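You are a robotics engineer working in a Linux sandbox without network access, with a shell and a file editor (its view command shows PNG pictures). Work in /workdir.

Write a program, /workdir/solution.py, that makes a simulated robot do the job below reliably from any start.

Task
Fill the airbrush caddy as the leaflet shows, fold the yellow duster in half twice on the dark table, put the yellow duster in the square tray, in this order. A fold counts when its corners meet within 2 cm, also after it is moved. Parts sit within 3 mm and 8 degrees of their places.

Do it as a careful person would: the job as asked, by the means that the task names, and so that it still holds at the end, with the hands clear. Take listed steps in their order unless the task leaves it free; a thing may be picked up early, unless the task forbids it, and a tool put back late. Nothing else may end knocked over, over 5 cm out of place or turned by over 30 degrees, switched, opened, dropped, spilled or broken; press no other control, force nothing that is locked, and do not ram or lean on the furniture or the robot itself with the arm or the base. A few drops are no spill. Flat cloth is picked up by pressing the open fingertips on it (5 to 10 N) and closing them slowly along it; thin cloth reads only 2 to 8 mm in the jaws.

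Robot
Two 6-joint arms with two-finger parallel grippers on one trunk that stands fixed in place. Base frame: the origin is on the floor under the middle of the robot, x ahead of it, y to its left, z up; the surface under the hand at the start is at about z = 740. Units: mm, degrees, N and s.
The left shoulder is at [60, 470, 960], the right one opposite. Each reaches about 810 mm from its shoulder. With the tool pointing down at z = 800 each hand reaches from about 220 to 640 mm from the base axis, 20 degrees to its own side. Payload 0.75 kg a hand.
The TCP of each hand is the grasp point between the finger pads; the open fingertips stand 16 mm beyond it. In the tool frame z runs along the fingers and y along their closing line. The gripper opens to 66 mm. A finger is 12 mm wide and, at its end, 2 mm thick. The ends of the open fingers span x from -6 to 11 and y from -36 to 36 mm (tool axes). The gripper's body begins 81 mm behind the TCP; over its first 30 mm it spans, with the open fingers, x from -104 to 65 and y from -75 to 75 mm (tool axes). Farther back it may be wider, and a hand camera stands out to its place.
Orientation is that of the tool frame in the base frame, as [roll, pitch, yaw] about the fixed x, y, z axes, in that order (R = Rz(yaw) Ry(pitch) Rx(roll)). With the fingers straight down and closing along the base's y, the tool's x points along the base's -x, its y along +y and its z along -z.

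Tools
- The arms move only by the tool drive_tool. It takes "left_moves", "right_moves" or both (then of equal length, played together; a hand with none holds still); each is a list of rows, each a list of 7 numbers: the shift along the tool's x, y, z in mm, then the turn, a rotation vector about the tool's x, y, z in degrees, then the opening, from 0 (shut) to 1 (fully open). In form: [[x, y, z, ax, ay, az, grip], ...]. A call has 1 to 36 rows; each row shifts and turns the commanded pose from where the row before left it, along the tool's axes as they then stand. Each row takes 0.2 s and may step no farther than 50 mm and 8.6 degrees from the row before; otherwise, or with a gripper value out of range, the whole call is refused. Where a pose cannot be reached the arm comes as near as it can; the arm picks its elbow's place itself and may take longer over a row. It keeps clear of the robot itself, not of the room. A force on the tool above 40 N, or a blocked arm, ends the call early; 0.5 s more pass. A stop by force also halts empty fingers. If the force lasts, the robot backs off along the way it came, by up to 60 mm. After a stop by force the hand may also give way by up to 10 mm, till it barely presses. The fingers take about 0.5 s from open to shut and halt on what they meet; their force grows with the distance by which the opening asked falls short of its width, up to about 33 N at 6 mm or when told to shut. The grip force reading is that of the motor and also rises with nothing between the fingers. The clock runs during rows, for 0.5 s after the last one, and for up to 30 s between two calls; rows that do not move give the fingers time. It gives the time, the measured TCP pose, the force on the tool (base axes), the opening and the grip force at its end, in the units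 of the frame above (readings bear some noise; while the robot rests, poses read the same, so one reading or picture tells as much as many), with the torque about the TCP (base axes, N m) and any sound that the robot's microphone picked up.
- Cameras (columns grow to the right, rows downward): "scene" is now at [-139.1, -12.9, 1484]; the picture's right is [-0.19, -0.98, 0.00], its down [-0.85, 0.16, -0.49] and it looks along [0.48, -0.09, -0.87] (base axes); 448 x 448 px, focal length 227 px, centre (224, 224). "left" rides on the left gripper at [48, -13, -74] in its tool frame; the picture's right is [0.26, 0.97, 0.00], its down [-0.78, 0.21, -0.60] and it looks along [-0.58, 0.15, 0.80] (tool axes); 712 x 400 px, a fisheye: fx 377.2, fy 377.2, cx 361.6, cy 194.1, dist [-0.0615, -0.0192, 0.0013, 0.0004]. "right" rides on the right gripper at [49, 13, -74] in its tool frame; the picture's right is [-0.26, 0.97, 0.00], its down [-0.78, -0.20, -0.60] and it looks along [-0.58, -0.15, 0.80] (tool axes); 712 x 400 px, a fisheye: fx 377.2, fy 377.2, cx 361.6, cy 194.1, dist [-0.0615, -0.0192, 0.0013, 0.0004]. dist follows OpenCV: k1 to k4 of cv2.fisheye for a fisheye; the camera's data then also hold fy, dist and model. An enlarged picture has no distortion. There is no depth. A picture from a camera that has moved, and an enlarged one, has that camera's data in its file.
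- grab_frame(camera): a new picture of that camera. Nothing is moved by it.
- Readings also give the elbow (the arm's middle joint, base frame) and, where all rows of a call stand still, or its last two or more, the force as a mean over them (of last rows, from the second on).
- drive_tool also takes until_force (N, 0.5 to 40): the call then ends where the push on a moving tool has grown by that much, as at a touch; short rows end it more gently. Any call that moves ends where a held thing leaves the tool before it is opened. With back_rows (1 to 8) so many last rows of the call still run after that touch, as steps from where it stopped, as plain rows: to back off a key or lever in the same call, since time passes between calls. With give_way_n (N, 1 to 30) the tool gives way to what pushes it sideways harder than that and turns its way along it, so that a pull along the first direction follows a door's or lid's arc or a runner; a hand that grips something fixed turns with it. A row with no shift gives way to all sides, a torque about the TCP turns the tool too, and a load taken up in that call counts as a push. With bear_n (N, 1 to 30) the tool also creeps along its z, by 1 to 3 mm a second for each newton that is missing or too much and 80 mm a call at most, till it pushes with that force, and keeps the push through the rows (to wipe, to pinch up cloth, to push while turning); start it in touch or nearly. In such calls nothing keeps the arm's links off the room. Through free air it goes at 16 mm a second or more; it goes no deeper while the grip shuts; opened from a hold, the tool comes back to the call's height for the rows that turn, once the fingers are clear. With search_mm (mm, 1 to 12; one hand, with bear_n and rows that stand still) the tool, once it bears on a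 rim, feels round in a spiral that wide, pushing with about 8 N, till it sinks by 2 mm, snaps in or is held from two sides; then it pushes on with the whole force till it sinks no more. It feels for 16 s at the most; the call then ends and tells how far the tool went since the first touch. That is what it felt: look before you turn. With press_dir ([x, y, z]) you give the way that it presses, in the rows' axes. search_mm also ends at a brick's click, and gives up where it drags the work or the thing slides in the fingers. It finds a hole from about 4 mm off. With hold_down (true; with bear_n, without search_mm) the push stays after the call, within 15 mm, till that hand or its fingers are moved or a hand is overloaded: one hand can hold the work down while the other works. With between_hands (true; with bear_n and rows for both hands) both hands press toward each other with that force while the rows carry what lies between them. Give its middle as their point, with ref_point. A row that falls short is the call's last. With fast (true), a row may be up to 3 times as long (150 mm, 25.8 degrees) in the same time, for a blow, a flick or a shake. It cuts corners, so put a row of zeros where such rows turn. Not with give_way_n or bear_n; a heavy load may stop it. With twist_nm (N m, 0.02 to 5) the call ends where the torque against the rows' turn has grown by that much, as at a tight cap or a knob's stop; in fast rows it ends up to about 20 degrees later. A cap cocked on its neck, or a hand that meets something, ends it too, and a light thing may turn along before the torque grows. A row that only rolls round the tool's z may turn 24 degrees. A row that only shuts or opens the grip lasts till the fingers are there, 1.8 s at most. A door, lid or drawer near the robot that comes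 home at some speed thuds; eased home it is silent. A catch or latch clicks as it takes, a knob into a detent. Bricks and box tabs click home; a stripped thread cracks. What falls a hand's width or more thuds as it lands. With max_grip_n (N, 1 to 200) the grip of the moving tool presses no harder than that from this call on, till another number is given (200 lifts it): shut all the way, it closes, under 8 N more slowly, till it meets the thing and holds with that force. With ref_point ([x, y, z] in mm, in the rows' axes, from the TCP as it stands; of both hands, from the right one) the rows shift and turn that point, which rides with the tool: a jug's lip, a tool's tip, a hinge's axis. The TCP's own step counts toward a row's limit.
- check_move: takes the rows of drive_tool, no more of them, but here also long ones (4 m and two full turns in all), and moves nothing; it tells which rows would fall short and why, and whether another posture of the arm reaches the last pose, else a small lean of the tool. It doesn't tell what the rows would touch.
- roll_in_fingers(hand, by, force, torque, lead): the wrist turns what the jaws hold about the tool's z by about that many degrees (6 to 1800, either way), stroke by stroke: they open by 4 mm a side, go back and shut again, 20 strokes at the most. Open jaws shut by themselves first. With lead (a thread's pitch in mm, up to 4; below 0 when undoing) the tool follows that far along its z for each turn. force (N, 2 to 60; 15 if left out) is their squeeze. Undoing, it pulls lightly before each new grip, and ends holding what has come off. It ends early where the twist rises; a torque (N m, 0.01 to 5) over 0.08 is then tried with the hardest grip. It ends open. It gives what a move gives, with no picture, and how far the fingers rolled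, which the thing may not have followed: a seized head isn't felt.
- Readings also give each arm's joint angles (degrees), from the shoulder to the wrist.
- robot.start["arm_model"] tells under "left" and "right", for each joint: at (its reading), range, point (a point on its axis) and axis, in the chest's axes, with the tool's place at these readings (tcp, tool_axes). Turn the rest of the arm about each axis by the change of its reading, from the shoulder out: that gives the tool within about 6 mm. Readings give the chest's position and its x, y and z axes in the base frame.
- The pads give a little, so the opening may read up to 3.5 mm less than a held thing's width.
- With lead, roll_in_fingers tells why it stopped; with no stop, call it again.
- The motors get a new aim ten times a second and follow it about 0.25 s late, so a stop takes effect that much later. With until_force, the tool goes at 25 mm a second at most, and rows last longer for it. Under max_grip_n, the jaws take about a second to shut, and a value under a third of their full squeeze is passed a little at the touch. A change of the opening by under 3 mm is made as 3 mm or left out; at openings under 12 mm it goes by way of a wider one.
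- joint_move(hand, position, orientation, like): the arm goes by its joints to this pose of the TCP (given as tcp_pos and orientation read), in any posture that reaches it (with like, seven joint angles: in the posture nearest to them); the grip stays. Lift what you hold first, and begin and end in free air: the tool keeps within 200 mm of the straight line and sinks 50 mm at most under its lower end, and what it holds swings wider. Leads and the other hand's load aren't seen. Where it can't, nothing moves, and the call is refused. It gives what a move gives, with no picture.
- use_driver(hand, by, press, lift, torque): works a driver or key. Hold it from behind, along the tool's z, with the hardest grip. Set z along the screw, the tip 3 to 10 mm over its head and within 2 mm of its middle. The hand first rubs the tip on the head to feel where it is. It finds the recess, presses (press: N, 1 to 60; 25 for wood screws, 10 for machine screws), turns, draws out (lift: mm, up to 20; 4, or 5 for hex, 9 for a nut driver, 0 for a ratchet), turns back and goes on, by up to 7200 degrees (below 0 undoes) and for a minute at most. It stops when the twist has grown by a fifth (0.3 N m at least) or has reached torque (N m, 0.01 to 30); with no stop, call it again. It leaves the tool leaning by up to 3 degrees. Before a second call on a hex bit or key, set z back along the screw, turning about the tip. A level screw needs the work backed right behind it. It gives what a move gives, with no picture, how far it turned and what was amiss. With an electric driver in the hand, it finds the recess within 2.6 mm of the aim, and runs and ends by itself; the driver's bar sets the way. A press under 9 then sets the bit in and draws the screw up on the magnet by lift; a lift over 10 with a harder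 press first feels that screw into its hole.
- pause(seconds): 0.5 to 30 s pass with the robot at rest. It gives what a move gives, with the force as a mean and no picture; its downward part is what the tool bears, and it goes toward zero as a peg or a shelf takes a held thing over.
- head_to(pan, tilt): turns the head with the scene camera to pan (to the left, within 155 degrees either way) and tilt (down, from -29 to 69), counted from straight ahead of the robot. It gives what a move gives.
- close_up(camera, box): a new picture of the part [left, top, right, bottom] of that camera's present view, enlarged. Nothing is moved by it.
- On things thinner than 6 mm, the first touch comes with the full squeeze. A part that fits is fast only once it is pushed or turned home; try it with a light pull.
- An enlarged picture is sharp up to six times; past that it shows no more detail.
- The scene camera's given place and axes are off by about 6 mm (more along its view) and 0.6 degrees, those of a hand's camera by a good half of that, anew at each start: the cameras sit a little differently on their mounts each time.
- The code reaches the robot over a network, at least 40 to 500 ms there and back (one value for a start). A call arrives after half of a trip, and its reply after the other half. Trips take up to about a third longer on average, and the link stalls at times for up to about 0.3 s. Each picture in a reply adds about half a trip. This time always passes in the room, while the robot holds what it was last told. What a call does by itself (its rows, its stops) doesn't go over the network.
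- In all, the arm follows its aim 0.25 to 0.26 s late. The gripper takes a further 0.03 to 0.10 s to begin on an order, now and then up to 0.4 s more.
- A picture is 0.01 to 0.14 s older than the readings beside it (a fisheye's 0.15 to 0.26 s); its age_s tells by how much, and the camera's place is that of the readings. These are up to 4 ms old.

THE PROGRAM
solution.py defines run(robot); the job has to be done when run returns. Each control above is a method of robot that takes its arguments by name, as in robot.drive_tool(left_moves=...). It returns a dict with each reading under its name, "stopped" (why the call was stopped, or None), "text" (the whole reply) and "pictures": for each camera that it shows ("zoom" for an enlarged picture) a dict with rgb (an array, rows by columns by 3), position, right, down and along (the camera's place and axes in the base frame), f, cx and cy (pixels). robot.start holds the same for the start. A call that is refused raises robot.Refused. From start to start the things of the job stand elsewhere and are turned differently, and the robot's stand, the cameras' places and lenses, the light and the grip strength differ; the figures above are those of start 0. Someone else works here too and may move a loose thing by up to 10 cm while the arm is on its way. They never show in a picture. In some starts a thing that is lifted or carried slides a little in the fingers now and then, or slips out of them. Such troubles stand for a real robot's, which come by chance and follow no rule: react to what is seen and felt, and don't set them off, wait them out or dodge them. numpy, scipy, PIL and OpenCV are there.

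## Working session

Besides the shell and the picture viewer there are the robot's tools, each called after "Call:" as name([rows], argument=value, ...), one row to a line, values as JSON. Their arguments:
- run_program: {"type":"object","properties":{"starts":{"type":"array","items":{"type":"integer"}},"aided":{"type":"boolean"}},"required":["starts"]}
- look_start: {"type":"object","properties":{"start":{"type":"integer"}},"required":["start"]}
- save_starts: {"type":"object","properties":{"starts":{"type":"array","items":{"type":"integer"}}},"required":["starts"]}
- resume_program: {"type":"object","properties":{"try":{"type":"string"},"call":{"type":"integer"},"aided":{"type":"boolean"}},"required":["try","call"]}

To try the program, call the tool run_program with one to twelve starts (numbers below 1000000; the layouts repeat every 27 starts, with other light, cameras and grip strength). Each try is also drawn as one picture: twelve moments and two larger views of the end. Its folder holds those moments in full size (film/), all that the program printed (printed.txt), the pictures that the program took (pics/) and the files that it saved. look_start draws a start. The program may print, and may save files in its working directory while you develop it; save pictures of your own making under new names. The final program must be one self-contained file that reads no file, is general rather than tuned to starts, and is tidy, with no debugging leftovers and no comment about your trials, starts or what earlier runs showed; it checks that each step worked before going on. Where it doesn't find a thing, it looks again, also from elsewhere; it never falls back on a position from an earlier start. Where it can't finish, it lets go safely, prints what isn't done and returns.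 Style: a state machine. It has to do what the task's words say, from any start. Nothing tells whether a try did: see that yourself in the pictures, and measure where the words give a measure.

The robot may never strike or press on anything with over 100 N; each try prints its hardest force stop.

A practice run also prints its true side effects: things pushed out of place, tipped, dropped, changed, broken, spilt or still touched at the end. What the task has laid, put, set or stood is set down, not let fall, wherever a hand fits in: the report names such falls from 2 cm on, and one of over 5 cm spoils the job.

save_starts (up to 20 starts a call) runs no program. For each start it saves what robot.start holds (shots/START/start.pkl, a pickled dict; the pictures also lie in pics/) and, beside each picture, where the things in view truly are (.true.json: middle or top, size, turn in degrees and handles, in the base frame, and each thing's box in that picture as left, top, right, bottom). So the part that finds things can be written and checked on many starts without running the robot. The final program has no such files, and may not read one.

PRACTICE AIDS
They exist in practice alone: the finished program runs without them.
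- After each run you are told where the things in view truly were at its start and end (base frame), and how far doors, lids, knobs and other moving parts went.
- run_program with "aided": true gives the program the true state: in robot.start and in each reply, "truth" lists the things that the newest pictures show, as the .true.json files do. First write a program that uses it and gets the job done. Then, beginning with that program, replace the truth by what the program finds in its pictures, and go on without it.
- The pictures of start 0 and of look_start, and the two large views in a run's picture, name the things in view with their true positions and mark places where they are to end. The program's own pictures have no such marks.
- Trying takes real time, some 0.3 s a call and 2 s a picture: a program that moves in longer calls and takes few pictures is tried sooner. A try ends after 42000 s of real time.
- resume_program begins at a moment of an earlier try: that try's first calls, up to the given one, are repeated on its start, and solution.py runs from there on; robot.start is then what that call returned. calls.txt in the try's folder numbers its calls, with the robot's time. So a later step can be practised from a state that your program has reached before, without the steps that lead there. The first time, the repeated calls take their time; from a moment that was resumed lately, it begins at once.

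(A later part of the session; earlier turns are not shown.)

Call:
run_program(starts=[5529,5561,5562,5596,5635,5655,5695,5702,5742,5772,5804,5823], aided=true)

```text
start 5529: the program ran to its end; ended at 430 s after 180 calls; force stops 0; side effects: none; picture: runs/039_start5529/film.png
truly, at the start (base frame, mm): airbrush middle [334.0, 358.0, 751.0], turned 14.0 degrees; red paint bottle middle [292.0, 48.0, 781.0], turned -133.0 degrees; yellow paint bottle middle [380.0, 257.0, 781.0], turned -73.0 degrees; blue paint bottle middle [314.0, 147.0, 781.0], turned 77.0 degrees; green paint bottle middle [492.0, 371.0, 752.0], turned 0.0 degrees; cleaner bottle middle [399.0, 126.0, 784.0], turned 5.0 degrees; large colour cup middle [505.0, -98.0, 756.0], turned -148.0 degrees; small colour cup middle [389.0, 190.0, 763.0], turned -154.0 degrees; moisture trap middle [454.0, 240.0, 772.0], turned 170.0 degrees; brass hose coupler middle [433.0, 330.0, 765.0], turned 128.0 degrees; nozzle pot middle [329.0, 234.0, 764.0], turned 174.0 degrees; needle oil bottle middle [453.0, 84.0, 771.0], turned -76.0 degrees; yellow duster middle [422.0, -124.0, 741.0], its own corners [[555.0, -260.0, 741.0], [559.0, 0.0, 741.0], [296.0, 7.0, 741.0], [292.0, -253.0, 741.0]], 100% lying open; dark table top [500.0, -100.0, 740.0], turned -90.0 degrees; square tray top [421.0, -395.0, 744.0], turned 90.0 degrees; caddy leaflet middle [643.0, -225.0, 885.0], turned -93.0 degrees
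truly, at the end (base frame, mm): airbrush middle [334.0, 358.0, 751.0], turned 14.0 degrees; red paint bottle middle [292.0, 48.0, 781.0], turned -133.0 degrees; yellow paint bottle middle [380.0, 257.0, 781.0], turned -73.0 degrees; blue paint bottle middle [314.0, 147.0, 781.0], turned 77.0 degrees; green paint bottle middle [492.0, 371.0, 752.0], turned 0.0 degrees; cleaner bottle middle [399.0, 126.0, 784.0], turned 5.0 degrees; large colour cup middle [556.0, 288.0, 774.0], turned 142.0 degrees; small colour cup middle [389.0, 190.0, 763.0], turned -154.0 degrees; moisture trap middle [454.0, 240.0, 772.0], turned 170.0 degrees; brass hose coupler middle [433.0, 330.0, 765.0], turned 128.0 degrees; nozzle pot middle [329.0, 234.0, 764.0], turned 174.0 degrees; needle oil bottle middle [453.0, 84.0, 771.0], turned -76.0 degrees; yellow duster middle [426.0, -398.0, 749.0], its own corners [[374.0, -317.0, 747.0], [369.0, -332.0, 747.0], [372.0, -336.0, 749.0], [378.0, -330.0, 745.0]], 28% lying open; dark table top [500.0, -100.0, 740.0], turned -90.0 degrees; square tray top [421.0, -395.0, 744.0], turned 90.0 degrees; square tray middle [421.0, -395.0, 751.0], turned -90.0 degrees
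Not done: the airbrush is not in the caddy; the moisture trap is not in the caddy; the small colour cup is not in the caddy; the large colour cup is not in the caddy; the needle oil bottle is not in the caddy; the nozzle pot is not in the caddy; the brass hose coupler is not in the caddy; the cleaner bottle is not in the caddy; the green paint bottle is not in the caddy; the blue paint bottle is not in the caddy; the yellow paint bottle is not in the caddy; the red paint bottle is not in the caddy

start 5561: the program ran to its end; ended at 429 s after 175 calls; force stops 0; side effects: none; picture: runs/039_start5561/film.png
truly, at the start (base frame, mm): airbrush middle [417.0, 230.0, 756.0], turned -90.0 degrees; red paint bottle middle [573.0, 12.0, 772.0], turned -130.0 degrees; yellow paint bottle middle [621.0, 388.0, 781.0], turned 115.0 degrees; blue paint bottle middle [528.0, 238.0, 781.0], turned 51.0 degrees; green paint bottle middle [486.0, 429.0, 752.0], turned 178.0 degrees; cleaner bottle middle [415.0, 341.0, 784.0], turned 108.0 degrees; large colour cup middle [582.0, 94.0, 765.0], turned -2.0 degrees; small colour cup middle [360.0, 271.0, 753.0], turned -69.0 degrees; moisture trap middle [548.0, 283.0, 772.0], turned 30.0 degrees; brass hose coupler middle [491.0, 186.0, 765.0], turned -95.0 degrees; nozzle pot middle [519.0, 327.0, 764.0], turned 64.0 degrees; needle oil bottle middle [421.0, 118.0, 771.0], turned 38.0 degrees; yellow duster middle [534.0, -97.0, 741.0], its own corners [[667.0, -233.0, 741.0], [671.0, 27.0, 741.0], [408.0, 35.0, 741.0], [404.0, -225.0, 741.0]], 100% lying open; dark table top [600.0, -50.0, 740.0], turned -90.0 degrees; square tray top [521.0, -345.0, 744.0], turned 90.0 degrees; square tray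 middle [521.0, -345.0, 751.0], turned -90.0 degrees
truly, at the end (base frame, mm): airbrush middle [417.0, 230.0, 756.0], turned -90.0 degrees; red paint bottle middle [701.0, 283.0, 790.0], turned -40.0 degrees; yellow paint bottle middle [621.0, 388.0, 781.0], turned 115.0 degrees; blue paint bottle middle [528.0, 238.0, 781.0], turned 51.0 degrees; green paint bottle middle [486.0, 429.0, 752.0], turned 178.0 degrees; cleaner bottle middle [415.0, 341.0, 784.0], turned 108.0 degrees; large colour cup middle [582.0, 94.0, 765.0], turned -2.0 degrees; small colour cup middle [360.0, 271.0, 753.0], turned -69.0 degrees; moisture trap middle [548.0, 283.0, 772.0], turned 30.0 degrees; brass hose coupler middle [491.0, 186.0, 765.0], turned -95.0 degrees; nozzle pot middle [519.0, 327.0, 764.0], turned 64.0 degrees; needle oil bottle middle [421.0, 118.0, 771.0], turned 38.0 degrees; yellow duster middle [529.0, -342.0, 750.0], its own corners [[465.0, -274.0, 747.0], [464.0, -288.0, 748.0], [468.0, -286.0, 749.0], [465.0, -287.0, 745.0]], 26% lying open; dark table top [600.0, -50.0, 740.0], turned -90.0 degrees; square tray top [521.0, -345.0, 744.0], turned 90.0 degrees; square tray middle [521.0, -345.0, 751.0], turned -90.0 degrees
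Not done: the airbrush is not in the caddy; the moisture trap is not in the caddy; the small colour cup is not in the caddy; the large colour cup is not in the caddy; the needle oil bottle is not in the caddy; the nozzle pot is not in the caddy; the brass hose coupler is not in the caddy; the cleaner bottle is not in the caddy; the green paint bottle is not in the caddy; the blue paint bottle is not in the caddy; the yellow paint bottle is not in the caddy; the red paint bottle is not in the caddy

start 5562: the program ran to its end; ended at 430 s after 198 calls; force stops 0; side effects: none; picture: runs/039_start5562/film.png
truly, at the start (base frame, mm): airbrush middle [317.0, 130.0, 756.0], turned -90.0 degrees; red paint bottle middle [449.0, 233.0, 781.0], turned 158.0 degrees; yellow paint bottle middle [312.0, -1.0, 781.0], turned 14.0 degrees; blue paint bottle middle [399.0, -141.0, 772.0], turned 3.0 degrees; green paint bottle middle [458.0, 307.0, 771.0], turned -106.0 degrees; cleaner bottle middle [391.0, 164.0, 784.0], turned -75.0 degrees; large colour cup middle [366.0, 322.0, 753.0], turned -6.0 degrees; small colour cup middle [342.0, 232.0, 763.0], turned 159.0 degrees; moisture trap middle [533.0, -3.0, 772.0], turned -95.0 degrees; brass hose coupler middle [263.0, 286.0, 755.0], turned -59.0 degrees; needle oil bottle middle [383.0, 215.0, 771.0], turned 180.0 degrees; yellow duster middle [422.0, -174.0, 741.0], its own corners [[555.0, -310.0, 741.0], [559.0, -50.0, 741.0], [296.0, -43.0, 741.0], [292.0, -303.0, 741.0]], 100% lying open; dark table top [500.0, -150.0, 740.0], turned -90.0 degrees; square tray top [421.0, -445.0, 744.0], turned 90.0 degrees; airbrush project board middle [461.0, 140.0, 745.0], turned -90.0 degrees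; caddy leaflet middle [657.0, -255.0, 885.0], turned -91.0 degrees
truly, at the end (base frame, mm): airbrush middle [317.0, 130.0, 756.0], turned -90.0 degrees; red paint bottle middle [449.0, 233.0, 781.0], turned 158.0 degrees; yellow paint bottle middle [312.0, -1.0, 781.0], turned 14.0 degrees; blue paint bottle middle [601.0, 89.0, 790.0], turned 53.0 degrees; green paint bottle middle [458.0, 307.0, 771.0], turned -106.0 degrees; cleaner bottle middle [391.0, 164.0, 784.0], turned -75.0 degrees; large colour cup middle [366.0, 322.0, 753.0], turned -6.0 degrees; small colour cup middle [342.0, 232.0, 763.0], turned 159.0 degrees; moisture trap middle [533.0, -3.0, 772.0], turned -95.0 degrees; brass hose coupler middle [263.0, 286.0, 755.0], turned -59.0 degrees; needle oil bottle middle [383.0, 215.0, 771.0], turned 180.0 degrees; yellow duster middle [424.0, -438.0, 749.0], its own corners [[362.0, -368.0, 746.0], [355.0, -387.0, 746.0], [354.0, -392.0, 747.0], [371.0, -371.0, 745.0]], 28% lying open; dark table top [500.0, -150.0, 740.0], turned -90.0 degrees; square tray top [421.0, -445.0, 744.0], turned 90.0 degrees; square tray middle [421.0, -445.0, 751.0], turned -90.0 degrees
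Not done: the airbrush is not in the caddy; the moisture trap is not in the caddy; the small colour cup is not in the caddy; the large colour cup is not in the caddy; the needle oil bottle is not in the caddy; the nozzle pot is not in the caddy; the brass hose coupler is not in the caddy; the cleaner bottle is not in the caddy; the green paint bottle is not in the caddy; the blue paint bottle is not in the caddy; the yellow paint bottle is not in the caddy; the red paint bottle is not in the caddy

start 5596: the program ran to its end; ended at 506 s after 201 calls; force stops 0; side effects: none; picture: runs/039_start5596/film.png
truly, at the start (base frame, mm): airbrush middle [387.0, 36.0, 748.0], turned -140.0 degrees; red paint bottle middle [313.0, 197.0, 771.0], turned -145.0 degrees; yellow paint bottle middle [427.0, 422.0, 752.0], turned -171.0 degrees; blue paint bottle middle [465.0, 172.0, 781.0], turned 89.0 degrees; green paint bottle middle [376.0, 189.0, 781.0], turned 54.0 degrees; cleaner bottle middle [352.0, 329.0, 784.0], turned 166.0 degrees; large colour cup middle [585.0, -46.0, 757.0], turned -105.0 degrees; small colour cup middle [474.0, 211.0, 763.0], turned 28.0 degrees; moisture trap middle [413.0, 262.0, 772.0], turned 71.0 degrees; brass hose coupler middle [308.0, 360.0, 755.0], turned 180.0 degrees; nozzle pot middle [418.0, 209.0, 764.0], turned 82.0 degrees; needle oil bottle middle [528.0, 413.0, 749.0], turned -11.0 degrees; yellow duster middle [472.0, -74.0, 741.0], its own corners [[605.0, -210.0, 741.0], [609.0, 50.0, 741.0], [346.0, 57.0, 741.0], [342.0, -203.0, 741.0]], 100% lying open; dark table top [550.0, -50.0, 740.0], turned -90.0 degrees; square tray top [471.0, -345.0, 744.0], turned 90.0 degrees; airbrush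 project board middle [511.0, 240.0, 745.0], turned -90.0 degrees
truly, at the end (base frame, mm): airbrush middle [551.0, 240.0, 765.0], turned -90.0 degrees; red paint bottle middle [313.0, 197.0, 771.0], turned -145.0 degrees; yellow paint bottle middle [427.0, 422.0, 752.0], turned -171.0 degrees; blue paint bottle middle [465.0, 172.0, 781.0], turned 89.0 degrees; green paint bottle middle [376.0, 189.0, 781.0], turned 54.0 degrees; cleaner bottle middle [352.0, 329.0, 784.0], turned 166.0 degrees; large colour cup middle [606.0, 337.0, 774.0], turned -155.0 degrees; small colour cup middle [474.0, 211.0, 763.0], turned 28.0 degrees; moisture trap middle [413.0, 262.0, 772.0], turned 70.0 degrees; brass hose coupler middle [308.0, 360.0, 755.0], turned 180.0 degrees; nozzle pot middle [418.0, 209.0, 764.0], turned 82.0 degrees; needle oil bottle middle [528.0, 413.0, 749.0], turned -11.0 degrees; yellow duster middle [468.0, -350.0, 750.0], its own corners [[395.0, -291.0, 746.0], [398.0, -305.0, 748.0], [404.0, -297.0, 748.0], [398.0, -303.0, 745.0]], 25% lying open; dark table top [550.0, -50.0, 740.0], turned -90.0 degrees; square tray top [471.0, -345.0, 744.0], turned 90.0 degrees; square tray middle [471.0, -345.0, 751.0], turned -90.0 degrees
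Not done: the airbrush is not in the caddy; the moisture trap is not in the caddy; the small colour cup is not in the caddy; the large colour cup is not in the caddy; the needle oil bottle is not in the caddy; the nozzle pot is not in the caddy; the brass hose coupler is not in the caddy; the cleaner bottle is not in the caddy; the green paint bottle is not in the caddy; the blue paint bottle is not in the caddy; the yellow paint bottle is not in the caddy; the red paint bottle is not in the caddy

start 5635: the program ran to its end; ended at 461 s after 195 calls; force stops 0; side effects: none; picture: runs/039_start5635/film.png
truly, at the start (base frame, mm): airbrush middle [417.0, 180.0, 756.0], turned -90.0 degrees; red paint bottle middle [465.0, 139.0, 781.0], turned 94.0 degrees; yellow paint bottle middle [445.0, 298.0, 781.0], turned 5.0 degrees; blue paint bottle middle [528.0, 315.0, 781.0], turned -70.0 degrees; green paint bottle middle [413.0, 371.0, 752.0], turned -1.0 degrees; cleaner bottle middle [535.0, 138.0, 784.0], turned -141.0 degrees; large colour cup middle [410.0, 56.0, 765.0], turned 92.0 degrees; small colour cup middle [509.0, 227.0, 763.0], turned 170.0 degrees; moisture trap middle [584.0, -71.0, 763.0], turned -74.0 degrees; brass hose coupler middle [524.0, 59.0, 765.0], turned -93.0 degrees; nozzle pot middle [516.0, -22.0, 755.0], turned 132.0 degrees; needle oil bottle middle [553.0, 356.0, 761.0], turned -17.0 degrees; yellow duster middle [522.0, -124.0, 741.0], its own corners [[655.0, -260.0, 741.0], [659.0, 0.0, 741.0], [396.0, 7.0, 741.0], [392.0, -253.0, 741.0]], 100% lying open; dark table top [600.0, -100.0, 740.0], turned -90.0 degrees; square tray top [521.0, -395.0, 744.0], turned 90.0 degrees; square tray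 middle [521.0, -395.0, 751.0], turned -90.0 degrees
truly, at the end (base frame, mm): airbrush middle [417.0, 180.0, 756.0], turned -90.0 degrees; red paint bottle middle [465.0, 139.0, 781.0], turned 94.0 degrees; yellow paint bottle middle [445.0, 298.0, 781.0], turned 5.0 degrees; blue paint bottle middle [528.0, 315.0, 781.0], turned -70.0 degrees; green paint bottle middle [413.0, 371.0, 752.0], turned -1.0 degrees; cleaner bottle middle [535.0, 138.0, 784.0], turned -141.0 degrees; large colour cup middle [410.0, 56.0, 765.0], turned 92.0 degrees; small colour cup middle [509.0, 227.0, 763.0], turned 170.0 degrees; moisture trap middle [478.0, 89.0, 772.0], turned -124.0 degrees; brass hose coupler middle [524.0, 59.0, 765.0], turned -93.0 degrees; nozzle pot middle [656.0, 127.0, 773.0], turned 81.0 degrees; needle oil bottle middle [553.0, 356.0, 761.0], turned -17.0 degrees; yellow duster middle [520.0, -394.0, 749.0], its own corners [[456.0, -324.0, 747.0], [459.0, -339.0, 748.0], [454.0, -341.0, 748.0], [460.0, -332.0, 745.0]], 27% lying open; dark table top [600.0, -100.0, 740.0], turned -90.0 degrees; square tray top [521.0, -395.0, 744.0], turned 90.0 degrees; square tray middle [521.0, -395.0, 751.0], turned -90.0 degrees
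Not done: the airbrush is not in the caddy; the moisture trap is not in the caddy; the small colour cup is not in the caddy; the large colour cup is not in the caddy; the needle oil bottle is not in the caddy; the nozzle pot is not in the caddy; the brass hose coupler is not in the caddy; the cleaner bottle is not in the caddy; the green paint bottle is not in the caddy; the blue paint bottle is not in the caddy; the yellow paint bottle is not in the caddy; the red paint bottle is not in the caddy

start 5655: the program ran to its end; ended at 431 s after 184 calls; force stops 0; side effects: none; picture: runs/039_start5655/film.png
truly, at the start (base frame, mm): airbrush middle [317.0, 280.0, 756.0], turned -90.0 degrees; red paint bottle middle [391.0, 379.0, 781.0], turned 141.0 degrees; yellow paint bottle middle [347.0, 387.0, 781.0], turned -83.0 degrees; blue paint bottle middle [443.0, 371.0, 781.0], turned -36.0 degrees; green paint bottle middle [380.0, 314.0, 781.0], turned -179.0 degrees; cleaner bottle middle [317.0, 162.0, 784.0], turned -107.0 degrees; large colour cup middle [392.0, 258.0, 765.0], turned 36.0 degrees; small colour cup middle [474.0, 15.0, 754.0], turned -45.0 degrees; moisture trap middle [485.0, 67.0, 763.0], turned 167.0 degrees; brass hose coupler middle [261.0, 223.0, 755.0], turned -148.0 degrees; nozzle pot middle [349.0, 429.0, 764.0], turned -155.0 degrees; needle oil bottle middle [527.0, 453.0, 761.0], turned -162.0 degrees; yellow duster middle [422.0, -24.0, 741.0], its own corners [[555.0, -160.0, 741.0], [559.0, 100.0, 741.0], [296.0, 107.0, 741.0], [292.0, -153.0, 741.0]], 100% lying open; dark table top [500.0, 0.0, 740.0], turned -90.0 degrees; square tray top [421.0, -295.0, 744.0], turned 90.0 degrees; caddy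 leaflet middle [641.0, -89.0, 885.0], turned -90.0 degrees
truly, at the end (base frame, mm): airbrush middle [317.0, 280.0, 756.0], turned -90.0 degrees; red paint bottle middle [391.0, 379.0, 781.0], turned 141.0 degrees; yellow paint bottle middle [347.0, 387.0, 781.0], turned -83.0 degrees; blue paint bottle middle [443.0, 371.0, 781.0], turned -36.0 degrees; green paint bottle middle [380.0, 314.0, 781.0], turned -179.0 degrees; cleaner bottle middle [317.0, 162.0, 784.0], turned -107.0 degrees; large colour cup middle [392.0, 258.0, 765.0], turned 36.0 degrees; small colour cup middle [556.0, 344.0, 772.0], turned -6.0 degrees; moisture trap middle [555.0, 304.0, 781.0], turned -172.0 degrees; brass hose coupler middle [261.0, 223.0, 755.0], turned -148.0 degrees; nozzle pot middle [349.0, 429.0, 764.0], turned -155.0 degrees; needle oil bottle middle [527.0, 453.0, 761.0], turned -162.0 degrees; yellow duster middle [427.0, -294.0, 750.0], its own corners [[364.0, -219.0, 746.0], [365.0, -245.0, 749.0], [365.0, -245.0, 750.0], [368.0, -229.0, 745.0]], 28% lying open; dark table top [500.0, 0.0, 740.0], turned -90.0 degrees; square tray top [421.0, -295.0, 744.0], turned 90.0 degrees; square tray middle [421.0, -295.0, 751.0], turned -90.0 degrees
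Not done: the airbrush is not in the caddy; the moisture trap is not in the caddy; the small colour cup is not in the caddy; the large colour cup is not in the caddy; the needle oil bottle is not in the caddy; the nozzle pot is not in the caddy; the brass hose coupler is not in the caddy; the cleaner bottle is not in the caddy; the green paint bottle is not in the caddy; the blue paint bottle is not in the caddy; the yellow paint bottle is not in the caddy; the red paint bottle is not in the caddy

start 5695: the program ran to its end; ended at 529 s after 197 calls; force stops 0; side effects: none; picture: runs/039_start5695/film.png
truly, at the start (base frame, mm): airbrush middle [302.0, 327.0, 746.0], turned 95.0 degrees; red paint bottle middle [475.0, 193.0, 781.0], turned 64.0 degrees; yellow paint bottle middle [472.0, -15.0, 772.0], turned -87.0 degrees; blue paint bottle middle [362.0, 118.0, 781.0], turned -155.0 degrees; green paint bottle middle [415.0, 430.0, 752.0], turned 173.0 degrees; cleaner bottle middle [317.0, 182.0, 774.0], turned -72.0 degrees; large colour cup middle [529.0, 20.0, 756.0], turned 122.0 degrees; small colour cup middle [450.0, 409.0, 753.0], turned 42.0 degrees; moisture trap middle [425.0, 354.0, 772.0], turned 108.0 degrees; brass hose coupler middle [431.0, 225.0, 765.0], turned 178.0 degrees; nozzle pot middle [439.0, 130.0, 764.0], turned -43.0 degrees; needle oil bottle middle [489.0, 348.0, 771.0], turned -113.0 degrees; yellow duster middle [472.0, -73.0, 741.0], its own corners [[605.0, -210.0, 741.0], [609.0, 51.0, 741.0], [346.0, 58.0, 741.0], [342.0, -203.0, 741.0]], 100% lying open; dark table top [550.0, -50.0, 740.0], turned -90.0 degrees; square tray top [471.0, -345.0, 744.0], turned 90.0 degrees; airbrush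 project board middle [511.0, 240.0, 745.0], turned -90.0 degrees
truly, at the end (base frame, mm): airbrush middle [302.0, 327.0, 746.0], turned 95.0 degrees; red paint bottle middle [475.0, 193.0, 781.0], turned 64.0 degrees; yellow paint bottle middle [652.0, 236.0, 790.0], turned -57.0 degrees; blue paint bottle middle [362.0, 118.0, 781.0], turned -155.0 degrees; green paint bottle middle [415.0, 430.0, 752.0], turned 173.0 degrees; cleaner bottle middle [317.0, 182.0, 774.0], turned -72.0 degrees; large colour cup middle [606.0, 339.0, 774.0], turned 91.0 degrees; small colour cup middle [450.0, 409.0, 753.0], turned 42.0 degrees; moisture trap middle [425.0, 354.0, 772.0], turned 108.0 degrees; brass hose coupler middle [431.0, 225.0, 765.0], turned 178.0 degrees; nozzle pot middle [439.0, 130.0, 764.0], turned -43.0 degrees; needle oil bottle middle [489.0, 348.0, 771.0], turned -113.0 degrees; yellow duster middle [474.0, -347.0, 749.0], its own corners [[397.0, -293.0, 747.0], [404.0, -294.0, 748.0], [416.0, -295.0, 750.0], [406.0, -297.0, 745.0]], 26% lying open; dark table top [550.0, -50.0, 740.0], turned -90.0 degrees; square tray top [471.0, -345.0, 744.0], turned 90.0 degrees; square tray middle [471.0, -345.0, 751.0], turned -90.0 degrees
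Not done: the airbrush is not in the caddy; the moisture trap is not in the caddy; the small colour cup is not in the caddy; the large colour cup is not in the caddy; the needle oil bottle is not in the caddy; the nozzle pot is not in the caddy; the brass hose coupler is not in the caddy; the cleaner bottle is not in the caddy; the green paint bottle is not in the caddy; the blue paint bottle is not in the caddy; the yellow paint bottle is not in the caddy; the red paint bottle is not in the caddy

start 5702: the program ran to its end; ended at 460 s after 199 calls; force stops 0; side effects: none; picture: runs/039_start5702/film.png
truly, at the start (base frame, mm): airbrush middle [417.0, 280.0, 756.0], turned -90.0 degrees; red paint bottle middle [481.0, 232.0, 781.0], turned -90.0 degrees; yellow paint bottle middle [514.0, 471.0, 752.0], turned 0.0 degrees; blue paint bottle middle [514.0, 158.0, 781.0], turned -157.0 degrees; green paint bottle middle [533.0, 372.0, 781.0], turned -19.0 degrees; cleaner bottle middle [528.0, 244.0, 784.0], turned -23.0 degrees; large colour cup middle [417.0, 156.0, 765.0], turned 58.0 degrees; moisture trap middle [519.0, -6.0, 763.0], turned -55.0 degrees; brass hose coupler middle [418.0, 435.0, 765.0], turned 90.0 degrees; nozzle pot middle [366.0, 432.0, 754.0], turned 104.0 degrees; needle oil bottle middle [353.0, 299.0, 761.0], turned 44.0 degrees; yellow duster middle [522.0, -23.0, 741.0], its own corners [[655.0, -160.0, 741.0], [659.0, 101.0, 741.0], [396.0, 108.0, 741.0], [392.0, -153.0, 741.0]], 100% lying open; dark table top [599.0, 0.0, 740.0], turned -90.0 degrees; square tray top [521.0, -295.0, 744.0], turned 90.0 degrees; airbrush project board middle [561.0, 290.0, 745.0], turned -90.0 degrees; airbrush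 caddy middle [652.0, 290.0, 760.0], turned -90.0 degrees
truly, at the end (base frame, mm): airbrush middle [417.0, 280.0, 756.0], turned -90.0 degrees; red paint bottle middle [481.0, 232.0, 781.0], turned -90.0 degrees; yellow paint bottle middle [514.0, 471.0, 752.0], turned 0.0 degrees; blue paint bottle middle [514.0, 158.0, 781.0], turned -157.0 degrees; green paint bottle middle [533.0, 372.0, 781.0], turned -19.0 degrees; cleaner bottle middle [528.0, 244.0, 784.0], turned -23.0 degrees; large colour cup middle [417.0, 156.0, 765.0], turned 58.0 degrees; moisture trap middle [655.0, 305.0, 781.0], turned 4.0 degrees; brass hose coupler middle [418.0, 435.0, 765.0], turned 90.0 degrees; nozzle pot middle [366.0, 432.0, 754.0], turned 104.0 degrees; needle oil bottle middle [353.0, 299.0, 761.0], turned 44.0 degrees; yellow duster middle [522.0, -295.0, 749.0], its own corners [[457.0, -226.0, 746.0], [460.0, -235.0, 748.0], [465.0, -235.0, 750.0], [463.0, -233.0, 745.0]], 27% lying open; dark table top [599.0, 0.0, 740.0], turned -90.0 degrees; square tray top [521.0, -295.0, 744.0], turned 90.0 degrees; square tray middle [521.0, -295.0, 751.0], turned -90.0 degrees
Not done: the airbrush is not in the caddy; the moisture trap is not in the caddy; the small colour cup is not in the caddy; the large colour cup is not in the caddy; the needle oil bottle is not in the caddy; the nozzle pot is not in the caddy; the brass hose coupler is not in the caddy; the cleaner bottle is not in the caddy; the green paint bottle is not in the caddy; the blue paint bottle is not in the caddy; the yellow paint bottle is not in the caddy; the red paint bottle is not in the caddy

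start 5742: the program ran to its end; ended at 435 s after 198 calls; force stops 0; side effects: none; picture: runs/039_start5742/film.png
truly, at the start (base frame, mm): airbrush middle [317.0, 330.0, 756.0], turned -90.0 degrees; red paint bottle middle [480.0, 44.0, 772.0], turned -36.0 degrees; yellow paint bottle middle [273.0, 446.0, 771.0], turned -77.0 degrees; blue paint bottle middle [278.0, 490.0, 771.0], turned 6.0 degrees; green paint bottle middle [381.0, 398.0, 781.0], turned -90.0 degrees; cleaner bottle middle [395.0, 286.0, 784.0], turned 175.0 degrees; large colour cup middle [421.0, 218.0, 765.0], turned -87.0 degrees; moisture trap middle [450.0, 417.0, 772.0], turned -36.0 degrees; brass hose coupler middle [301.0, 208.0, 765.0], turned 42.0 degrees; needle oil bottle middle [323.0, 489.0, 771.0], turned -45.0 degrees; yellow duster middle [422.0, 27.0, 741.0], its own corners [[555.0, -110.0, 741.0], [559.0, 151.0, 741.0], [296.0, 158.0, 741.0], [292.0, -103.0, 741.0]], 100% lying open; square tray top [421.0, -245.0, 744.0], turned 90.0 degrees; airbrush project board middle [461.0, 340.0, 745.0], turned -90.0 degrees; caddy leaflet middle [648.0, -99.0, 885.0], turned -89.0 degrees; square tray middle [421.0, -245.0, 751.0], turned -90.0 degrees; airbrush caddy middle [552.0, 340.0, 760.0], turned -90.0 degrees
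truly, at the end (base frame, mm): airbrush middle [317.0, 330.0, 756.0], turned -90.0 degrees; red paint bottle middle [600.0, 384.0, 790.0], turned -5.0 degrees; yellow paint bottle middle [273.0, 446.0, 771.0], turned -77.0 degrees; blue paint bottle middle [278.0, 490.0, 771.0], turned 6.0 degrees; green paint bottle middle [381.0, 398.0, 781.0], turned -90.0 degrees; cleaner bottle middle [395.0, 286.0, 784.0], turned 175.0 degrees; large colour cup middle [421.0, 218.0, 765.0], turned -87.0 degrees; moisture trap middle [450.0, 417.0, 772.0], turned -36.0 degrees; brass hose coupler middle [301.0, 208.0, 765.0], turned 42.0 degrees; needle oil bottle middle [323.0, 489.0, 771.0], turned -45.0 degrees; yellow duster middle [431.0, -243.0, 749.0], its own corners [[376.0, -165.0, 746.0], [379.0, -178.0, 748.0], [381.0, -178.0, 750.0], [377.0, -177.0, 745.0]], 27% lying open; dark table top [499.0, 50.0, 740.0], turned -90.0 degrees; square tray top [421.0, -245.0, 744.0], turned 90.0 degrees; airbrush project board middle [461.0, 340.0, 745.0], turned -90.0 degrees; airbrush caddy middle [552.0, 340.0, 760.0], turned -90.0 degrees; square tray middle [421.0, -245.0, 751.0], turned -90.0 degrees
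Not done: the airbrush is not in the caddy; the moisture trap is not in the caddy; the small colour cup is not in the caddy; the large colour cup is not in the caddy; the needle oil bottle is not in the caddy; the nozzle pot is not in the caddy; the brass hose coupler is not in the caddy; the cleaner bottle is not in the caddy; the green paint bottle is not in the caddy; the blue paint bottle is not in the caddy; the yellow paint bottle is not in the caddy; the red paint bottle is not in the caddy

start 5772: the program ran to its end; ended at 386 s after 169 calls; force stops 0; side effects: none; picture: runs/039_start5772/film.png
truly, at the start (base frame, mm): airbrush middle [334.0, 358.0, 751.0], turned 14.0 degrees; red paint bottle middle [292.0, 48.0, 781.0], turned -133.0 degrees; yellow paint bottle middle [380.0, 257.0, 781.0], turned -73.0 degrees; blue paint bottle middle [314.0, 147.0, 781.0], turned 77.0 degrees; green paint bottle middle [492.0, 371.0, 752.0], turned 0.0 degrees; cleaner bottle middle [399.0, 126.0, 784.0], turned 5.0 degrees; large colour cup middle [505.0, -98.0, 756.0], turned -148.0 degrees; small colour cup middle [389.0, 190.0, 763.0], turned -154.0 degrees; moisture trap middle [454.0, 240.0, 772.0], turned 170.0 degrees; brass hose coupler middle [433.0, 330.0, 765.0], turned 128.0 degrees; nozzle pot middle [329.0, 234.0, 764.0], turned 174.0 degrees; needle oil bottle middle [453.0, 84.0, 771.0], turned -76.0 degrees; yellow duster middle [422.0, -124.0, 741.0], its own corners [[555.0, -260.0, 741.0], [559.0, 0.0, 741.0], [296.0, 7.0, 741.0], [292.0, -253.0, 741.0]], 100% lying open; dark table top [500.0, -100.0, 740.0], turned -90.0 degrees; square tray top [421.0, -395.0, 744.0], turned 90.0 degrees; caddy leaflet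 middle [643.0, -225.0, 885.0], turned -93.0 degrees
truly, at the end (base frame, mm): airbrush middle [334.0, 358.0, 751.0], turned 14.0 degrees; red paint bottle middle [292.0, 48.0, 781.0], turned -133.0 degrees; yellow paint bottle middle [380.0, 257.0, 781.0], turned -73.0 degrees; blue paint bottle middle [314.0, 147.0, 781.0], turned 77.0 degrees; green paint bottle middle [492.0, 371.0, 752.0], turned 0.0 degrees; cleaner bottle middle [399.0, 126.0, 784.0], turned 5.0 degrees; large colour cup middle [556.0, 288.0, 774.0], turned 132.0 degrees; small colour cup middle [389.0, 190.0, 763.0], turned -154.0 degrees; moisture trap middle [454.0, 240.0, 772.0], turned 170.0 degrees; nozzle pot middle [329.0, 234.0, 764.0], turned 174.0 degrees; needle oil bottle middle [453.0, 84.0, 771.0], turned -76.0 degrees; yellow duster middle [415.0, -390.0, 749.0], its own corners [[346.0, -325.0, 747.0], [348.0, -341.0, 747.0], [343.0, -346.0, 747.0], [353.0, -332.0, 745.0]], 27% lying open; dark table top [500.0, -100.0, 740.0], turned -90.0 degrees; square tray top [421.0, -395.0, 744.0], turned 90.0 degrees; square tray middle [421.0, -395.0, 751.0], turned -90.0 degrees
Not done: the airbrush is not in the caddy; the moisture trap is not in the caddy; the small colour cup is not in the caddy; the large colour cup is not in the caddy; the needle oil bottle is not in the caddy; the nozzle pot is not in the caddy; the brass hose coupler is not in the caddy; the cleaner bottle is not in the caddy; the green paint bottle is not in the caddy; the blue paint bottle is not in the caddy; the yellow paint bottle is not in the caddy; the red paint bottle is not in the caddy

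start 5804: the program ran to its end; ended at 459 s after 176 calls; force stops 0; side effects: none; picture: runs/039_start5804/film.png
truly, at the start (base frame, mm): airbrush middle [417.0, 230.0, 756.0], turned -90.0 degrees; red paint bottle middle [573.0, 12.0, 772.0], turned -130.0 degrees; yellow paint bottle middle [621.0, 388.0, 781.0], turned 115.0 degrees; blue paint bottle middle [528.0, 238.0, 781.0], turned 51.0 degrees; green paint bottle middle [486.0, 429.0, 752.0], turned 178.0 degrees; cleaner bottle middle [415.0, 341.0, 784.0], turned 108.0 degrees; large colour cup middle [582.0, 94.0, 765.0], turned -2.0 degrees; small colour cup middle [360.0, 271.0, 753.0], turned -69.0 degrees; moisture trap middle [548.0, 283.0, 772.0], turned 30.0 degrees; brass hose coupler middle [491.0, 186.0, 765.0], turned -95.0 degrees; nozzle pot middle [519.0, 327.0, 764.0], turned 64.0 degrees; needle oil bottle middle [421.0, 118.0, 771.0], turned 38.0 degrees; yellow duster middle [534.0, -97.0, 741.0], its own corners [[667.0, -233.0, 741.0], [671.0, 27.0, 741.0], [408.0, 35.0, 741.0], [404.0, -225.0, 741.0]], 100% lying open; dark table top [600.0, -50.0, 740.0], turned -90.0 degrees; square tray top [521.0, -345.0, 744.0], turned 90.0 degrees; square tray middle [521.0, -345.0, 751.0], turned -90.0 degrees
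truly, at the end (base frame, mm): airbrush middle [417.0, 230.0, 756.0], turned -90.0 degrees; red paint bottle middle [702.0, 282.0, 790.0], turned -40.0 degrees; yellow paint bottle middle [621.0, 388.0, 781.0], turned 115.0 degrees; blue paint bottle middle [528.0, 238.0, 781.0], turned 50.0 degrees; green paint bottle middle [486.0, 429.0, 752.0], turned 178.0 degrees; cleaner bottle middle [415.0, 341.0, 784.0], turned 108.0 degrees; large colour cup middle [582.0, 94.0, 765.0], turned -2.0 degrees; small colour cup middle [360.0, 271.0, 753.0], turned -69.0 degrees; moisture trap middle [548.0, 283.0, 772.0], turned 30.0 degrees; brass hose coupler middle [491.0, 186.0, 765.0], turned -95.0 degrees; nozzle pot middle [519.0, 327.0, 764.0], turned 64.0 degrees; needle oil bottle middle [421.0, 118.0, 771.0], turned 38.0 degrees; yellow duster middle [524.0, -343.0, 750.0], its own corners [[457.0, -283.0, 746.0], [458.0, -286.0, 748.0], [455.0, -296.0, 748.0], [466.0, -284.0, 745.0]], 26% lying open; dark table top [600.0, -50.0, 740.0], turned -90.0 degrees; square tray top [521.0, -345.0, 744.0], turned 90.0 degrees; square tray middle [521.0, -345.0, 751.0], turned -90.0 degrees
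Not done: the airbrush is not in the caddy; the moisture trap is not in the caddy; the small colour cup is not in the caddy; the large colour cup is not in the caddy; the needle oil bottle is not in the caddy; the nozzle pot is not in the caddy; the brass hose coupler is not in the caddy; the cleaner bottle is not in the caddy; the green paint bottle is not in the caddy; the blue paint bottle is not in the caddy; the yellow paint bottle is not in the caddy; the red paint bottle is not in the caddy

start 5823: the program ran to its end; ended at 421 s after 188 calls; force stops 0; side effects: none; picture: runs/039_start5823/film.png
truly, at the start (base frame, mm): airbrush middle [317.0, 330.0, 756.0], turned -90.0 degrees; red paint bottle middle [480.0, 44.0, 772.0], turned -36.0 degrees; yellow paint bottle middle [273.0, 446.0, 771.0], turned -77.0 degrees; blue paint bottle middle [278.0, 490.0, 771.0], turned 6.0 degrees; green paint bottle middle [381.0, 398.0, 781.0], turned -90.0 degrees; cleaner bottle middle [395.0, 286.0, 784.0], turned 175.0 degrees; large colour cup middle [421.0, 218.0, 765.0], turned -87.0 degrees; small colour cup middle [494.0, 193.0, 763.0], turned -126.0 degrees; moisture trap middle [450.0, 417.0, 772.0], turned -36.0 degrees; brass hose coupler middle [301.0, 208.0, 765.0], turned 42.0 degrees; nozzle pot middle [524.0, 137.0, 756.0], turned -26.0 degrees; needle oil bottle middle [323.0, 489.0, 771.0], turned -45.0 degrees; yellow duster middle [422.0, 27.0, 741.0], its own corners [[555.0, -110.0, 741.0], [559.0, 151.0, 741.0], [296.0, 158.0, 741.0], [292.0, -103.0, 741.0]], 100% lying open; dark table top [499.0, 50.0, 740.0], turned -90.0 degrees; square tray top [421.0, -245.0, 744.0], turned 90.0 degrees; airbrush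 project board middle [461.0, 340.0, 745.0], turned -90.0 degrees
truly, at the end (base frame, mm): airbrush middle [317.0, 330.0, 756.0], turned -90.0 degrees; red paint bottle middle [602.0, 383.0, 790.0], turned -6.0 degrees; yellow paint bottle middle [273.0, 446.0, 771.0], turned -77.0 degrees; blue paint bottle middle [278.0, 490.0, 771.0], turned 6.0 degrees; green paint bottle middle [381.0, 398.0, 781.0], turned -90.0 degrees; cleaner bottle middle [395.0, 286.0, 784.0], turned 175.0 degrees; large colour cup middle [421.0, 218.0, 765.0], turned -87.0 degrees; small colour cup middle [494.0, 193.0, 763.0], turned -126.0 degrees; moisture trap middle [450.0, 417.0, 772.0], turned -36.0 degrees; brass hose coupler middle [301.0, 208.0, 765.0], turned 42.0 degrees; nozzle pot middle [556.0, 278.0, 773.0], turned 44.0 degrees; needle oil bottle middle [323.0, 489.0, 771.0], turned -45.0 degrees; yellow duster middle [428.0, -243.0, 749.0], its own corners [[358.0, -175.0, 748.0], [365.0, -187.0, 749.0], [375.0, -186.0, 749.0], [362.0, -186.0, 745.0]], 27% lying open; dark table top [499.0, 50.0, 740.0], turned -90.0 degrees; square tray top [421.0, -245.0, 744.0], turned 90.0 degrees; airbrush project board middle [461.0, 340.0, 745.0], turned -90.0 degrees
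Not done: the airbrush is not in the caddy; the moisture trap is not in the caddy; the small colour cup is not in the caddy; the large colour cup is not in the caddy; the needle oil bottle is not in the caddy; the nozzle pot is not in the caddy; the brass hose coupler is not in the caddy; the cleaner bottle is not in the caddy; the green paint bottle is not in the caddy; the blue paint bottle is not in the caddy; the yellow paint bottle is not in the caddy; the red paint bottle is not in the caddy
```

```bash
cd /workdir/dev; cp -r ../src src_039; python an16.py 039 yaw aside opening inset2; wc -l ../src/*.py
```

```text
== 039_start5529 yaw=0
    half n(10,6) f(-3,13) | OK e(2,58) j3.5 u86 f(-4,14) | hang(2,17,10) | tow(13,5) r188 | down(13,5) | tip(47,46,23) | Q (13,4,-1)(6,-2,1)(14,-1,4) ALL 15 | S (4,-13,-2)(-5,-15,0)(-2,-19,2) ALL 19
== 039_start5561 yaw=-5
    half n(4,1) f(-7,5) | OK e(-0,59) j3.1 u93 f(-7,5) | hang(26,17,12) | tow(13,-1) r172 | down(13,-1) | tip(49,52,23) | Q (12,-3,0)(6,5,2)(4,9,2) ALL 15 | S (0,-13,-2)(-1,-14,1)(3,-12,2) ALL 14
== 039_start5562 yaw=0
    half n(11,5) f(-2,14) | OK e(4,56) j3.3 u92 f(-1,15) | hang(6,18,1) | tow(2,9) r167 | down(2,9) | tip(45,57,21) | Q (4,8,-1)(2,8,2)(8,5,2) ALL 10 | S (9,-3,-1)(-7,-19,0)(-8,-24,1) ALL 27
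== 039_start5596 yaw=0
    half n(6,4) f(-6,7) | OK e(0,58) j3.2 u92 f(-6,8) | hang(3,7,13) | tow(13,2) r176 | down(14,2) | tip(43,56,22) | Q (14,1,0)(10,2,3)(7,18,2) ALL 19 | S (3,-12,-1)(3,-14,2)(9,-6,2) ALL 14
== 039_start5635 yaw=-5
    half n(9,-2) f(-4,4) | OK e(0,55) j2.9 u97 f(-4,4) | hang(4,10,10) | tow(9,4) r173 | down(10,4) | tip(49,48,23) | Q (10,2,-1)(6,4,2)(9,-4,1) ALL 10 | S (4,-8,-2)(3,-15,1)(-2,-17,1) ALL 17
== 039_start5655 yaw=0
    half n(12,2) f(2,11) | OK e(-0,58) j3.1 u93 f(1,12) | hang(14,11,9) | tow(11,3) r173 | down(10,3) | tip(43,58,20) | Q (11,2,-1)(13,5,2)(12,8,3) ALL 15 | S (4,-10,-1)(1,-26,3)(1,-26,4) ALL 26
== 039_start5695 yaw=0
    half n(7,3) f(-2,14) | OK e(0,64) j3.1 u94 f(-2,15) | hang(12,18,10) | tow(12,4) r177 | down(12,4) | tip(46,61,24) | Q (12,3,0)(2,7,2)(4,19,2) ALL 20 | S (9,-4,-2)(7,-1,1)(19,-2,3) ALL 19
== 039_start5702 yaw=-5
    half n(7,8) f(-8,11) | OK e(1,61) j2.6 u94 f(-6,12) | hang(12,16,12) | tow(12,4) r173 | down(12,4) | tip(51,53,24) | Q (13,3,0)(6,3,2)(11,6,5) ALL 13 | S (6,-7,-1)(3,-9,2)(8,-9,4) ALL 13
== 039_start5742 yaw=0
    half n(9,7) f(-2,16) | OK e(4,60) j3.4 u87 f(-2,16) | hang(15,14,13) | tow(12,3) r172 | down(12,3) | tip(46,60,24) | Q (13,2,0)(5,7,2)(7,9,4) ALL 13 | S (1,-12,-1)(3,-13,2)(5,-13,4) ALL 14
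== 039_start5772 yaw=0
    half n(13,0) f(1,15) | OK e(6,59) j3.1 u91 f(2,15) | hang(1,10,9) | tow(10,5) r176 | down(10,5) | tip(47,54,22) | Q (10,5,-1)(10,5,2)(12,1,2) ALL 12 | S (7,-7,-2)(2,-16,0)(-3,-21,0) ALL 21
== 039_start5804 yaw=-5
    half n(9,0) f(-1,10) | OK e(-0,63) j3.1 u92 f(-1,10) | hang(4,10,4) | tow(5,8) r172 | down(5,8) | tip(48,56,22) | Q (6,7,-1)(1,4,2)(10,-4,0) ALL 12 | S (9,-1,-1)(1,-3,2)(-2,-13,2) ALL 17
== 039_start5823 yaw=0
    half n(6,8) f(-4,11) | OK e(-0,62) j2.7 u90 f(-4,12) | hang(17,10,13) | tow(14,1) r178 | down(13,1) | tip(48,60,22) | Q (14,0,0)(11,4,3)(11,20,3) ALL 23 | S (4,-11,-3)(7,-12,1)(17,-11,1) ALL 20
   117 ../src/10_geometry.py
   300 ../src/20_shapes.py
   340 ../src/30_vision.py
   370 ../src/35_scene.py
   386 ../src/40_arm.py
   322 ../src/50_plan.py
   294 ../src/60_parts.py
   348 ../src/70_cloth.py
   245 ../src/80_job.py
  2722 total
```

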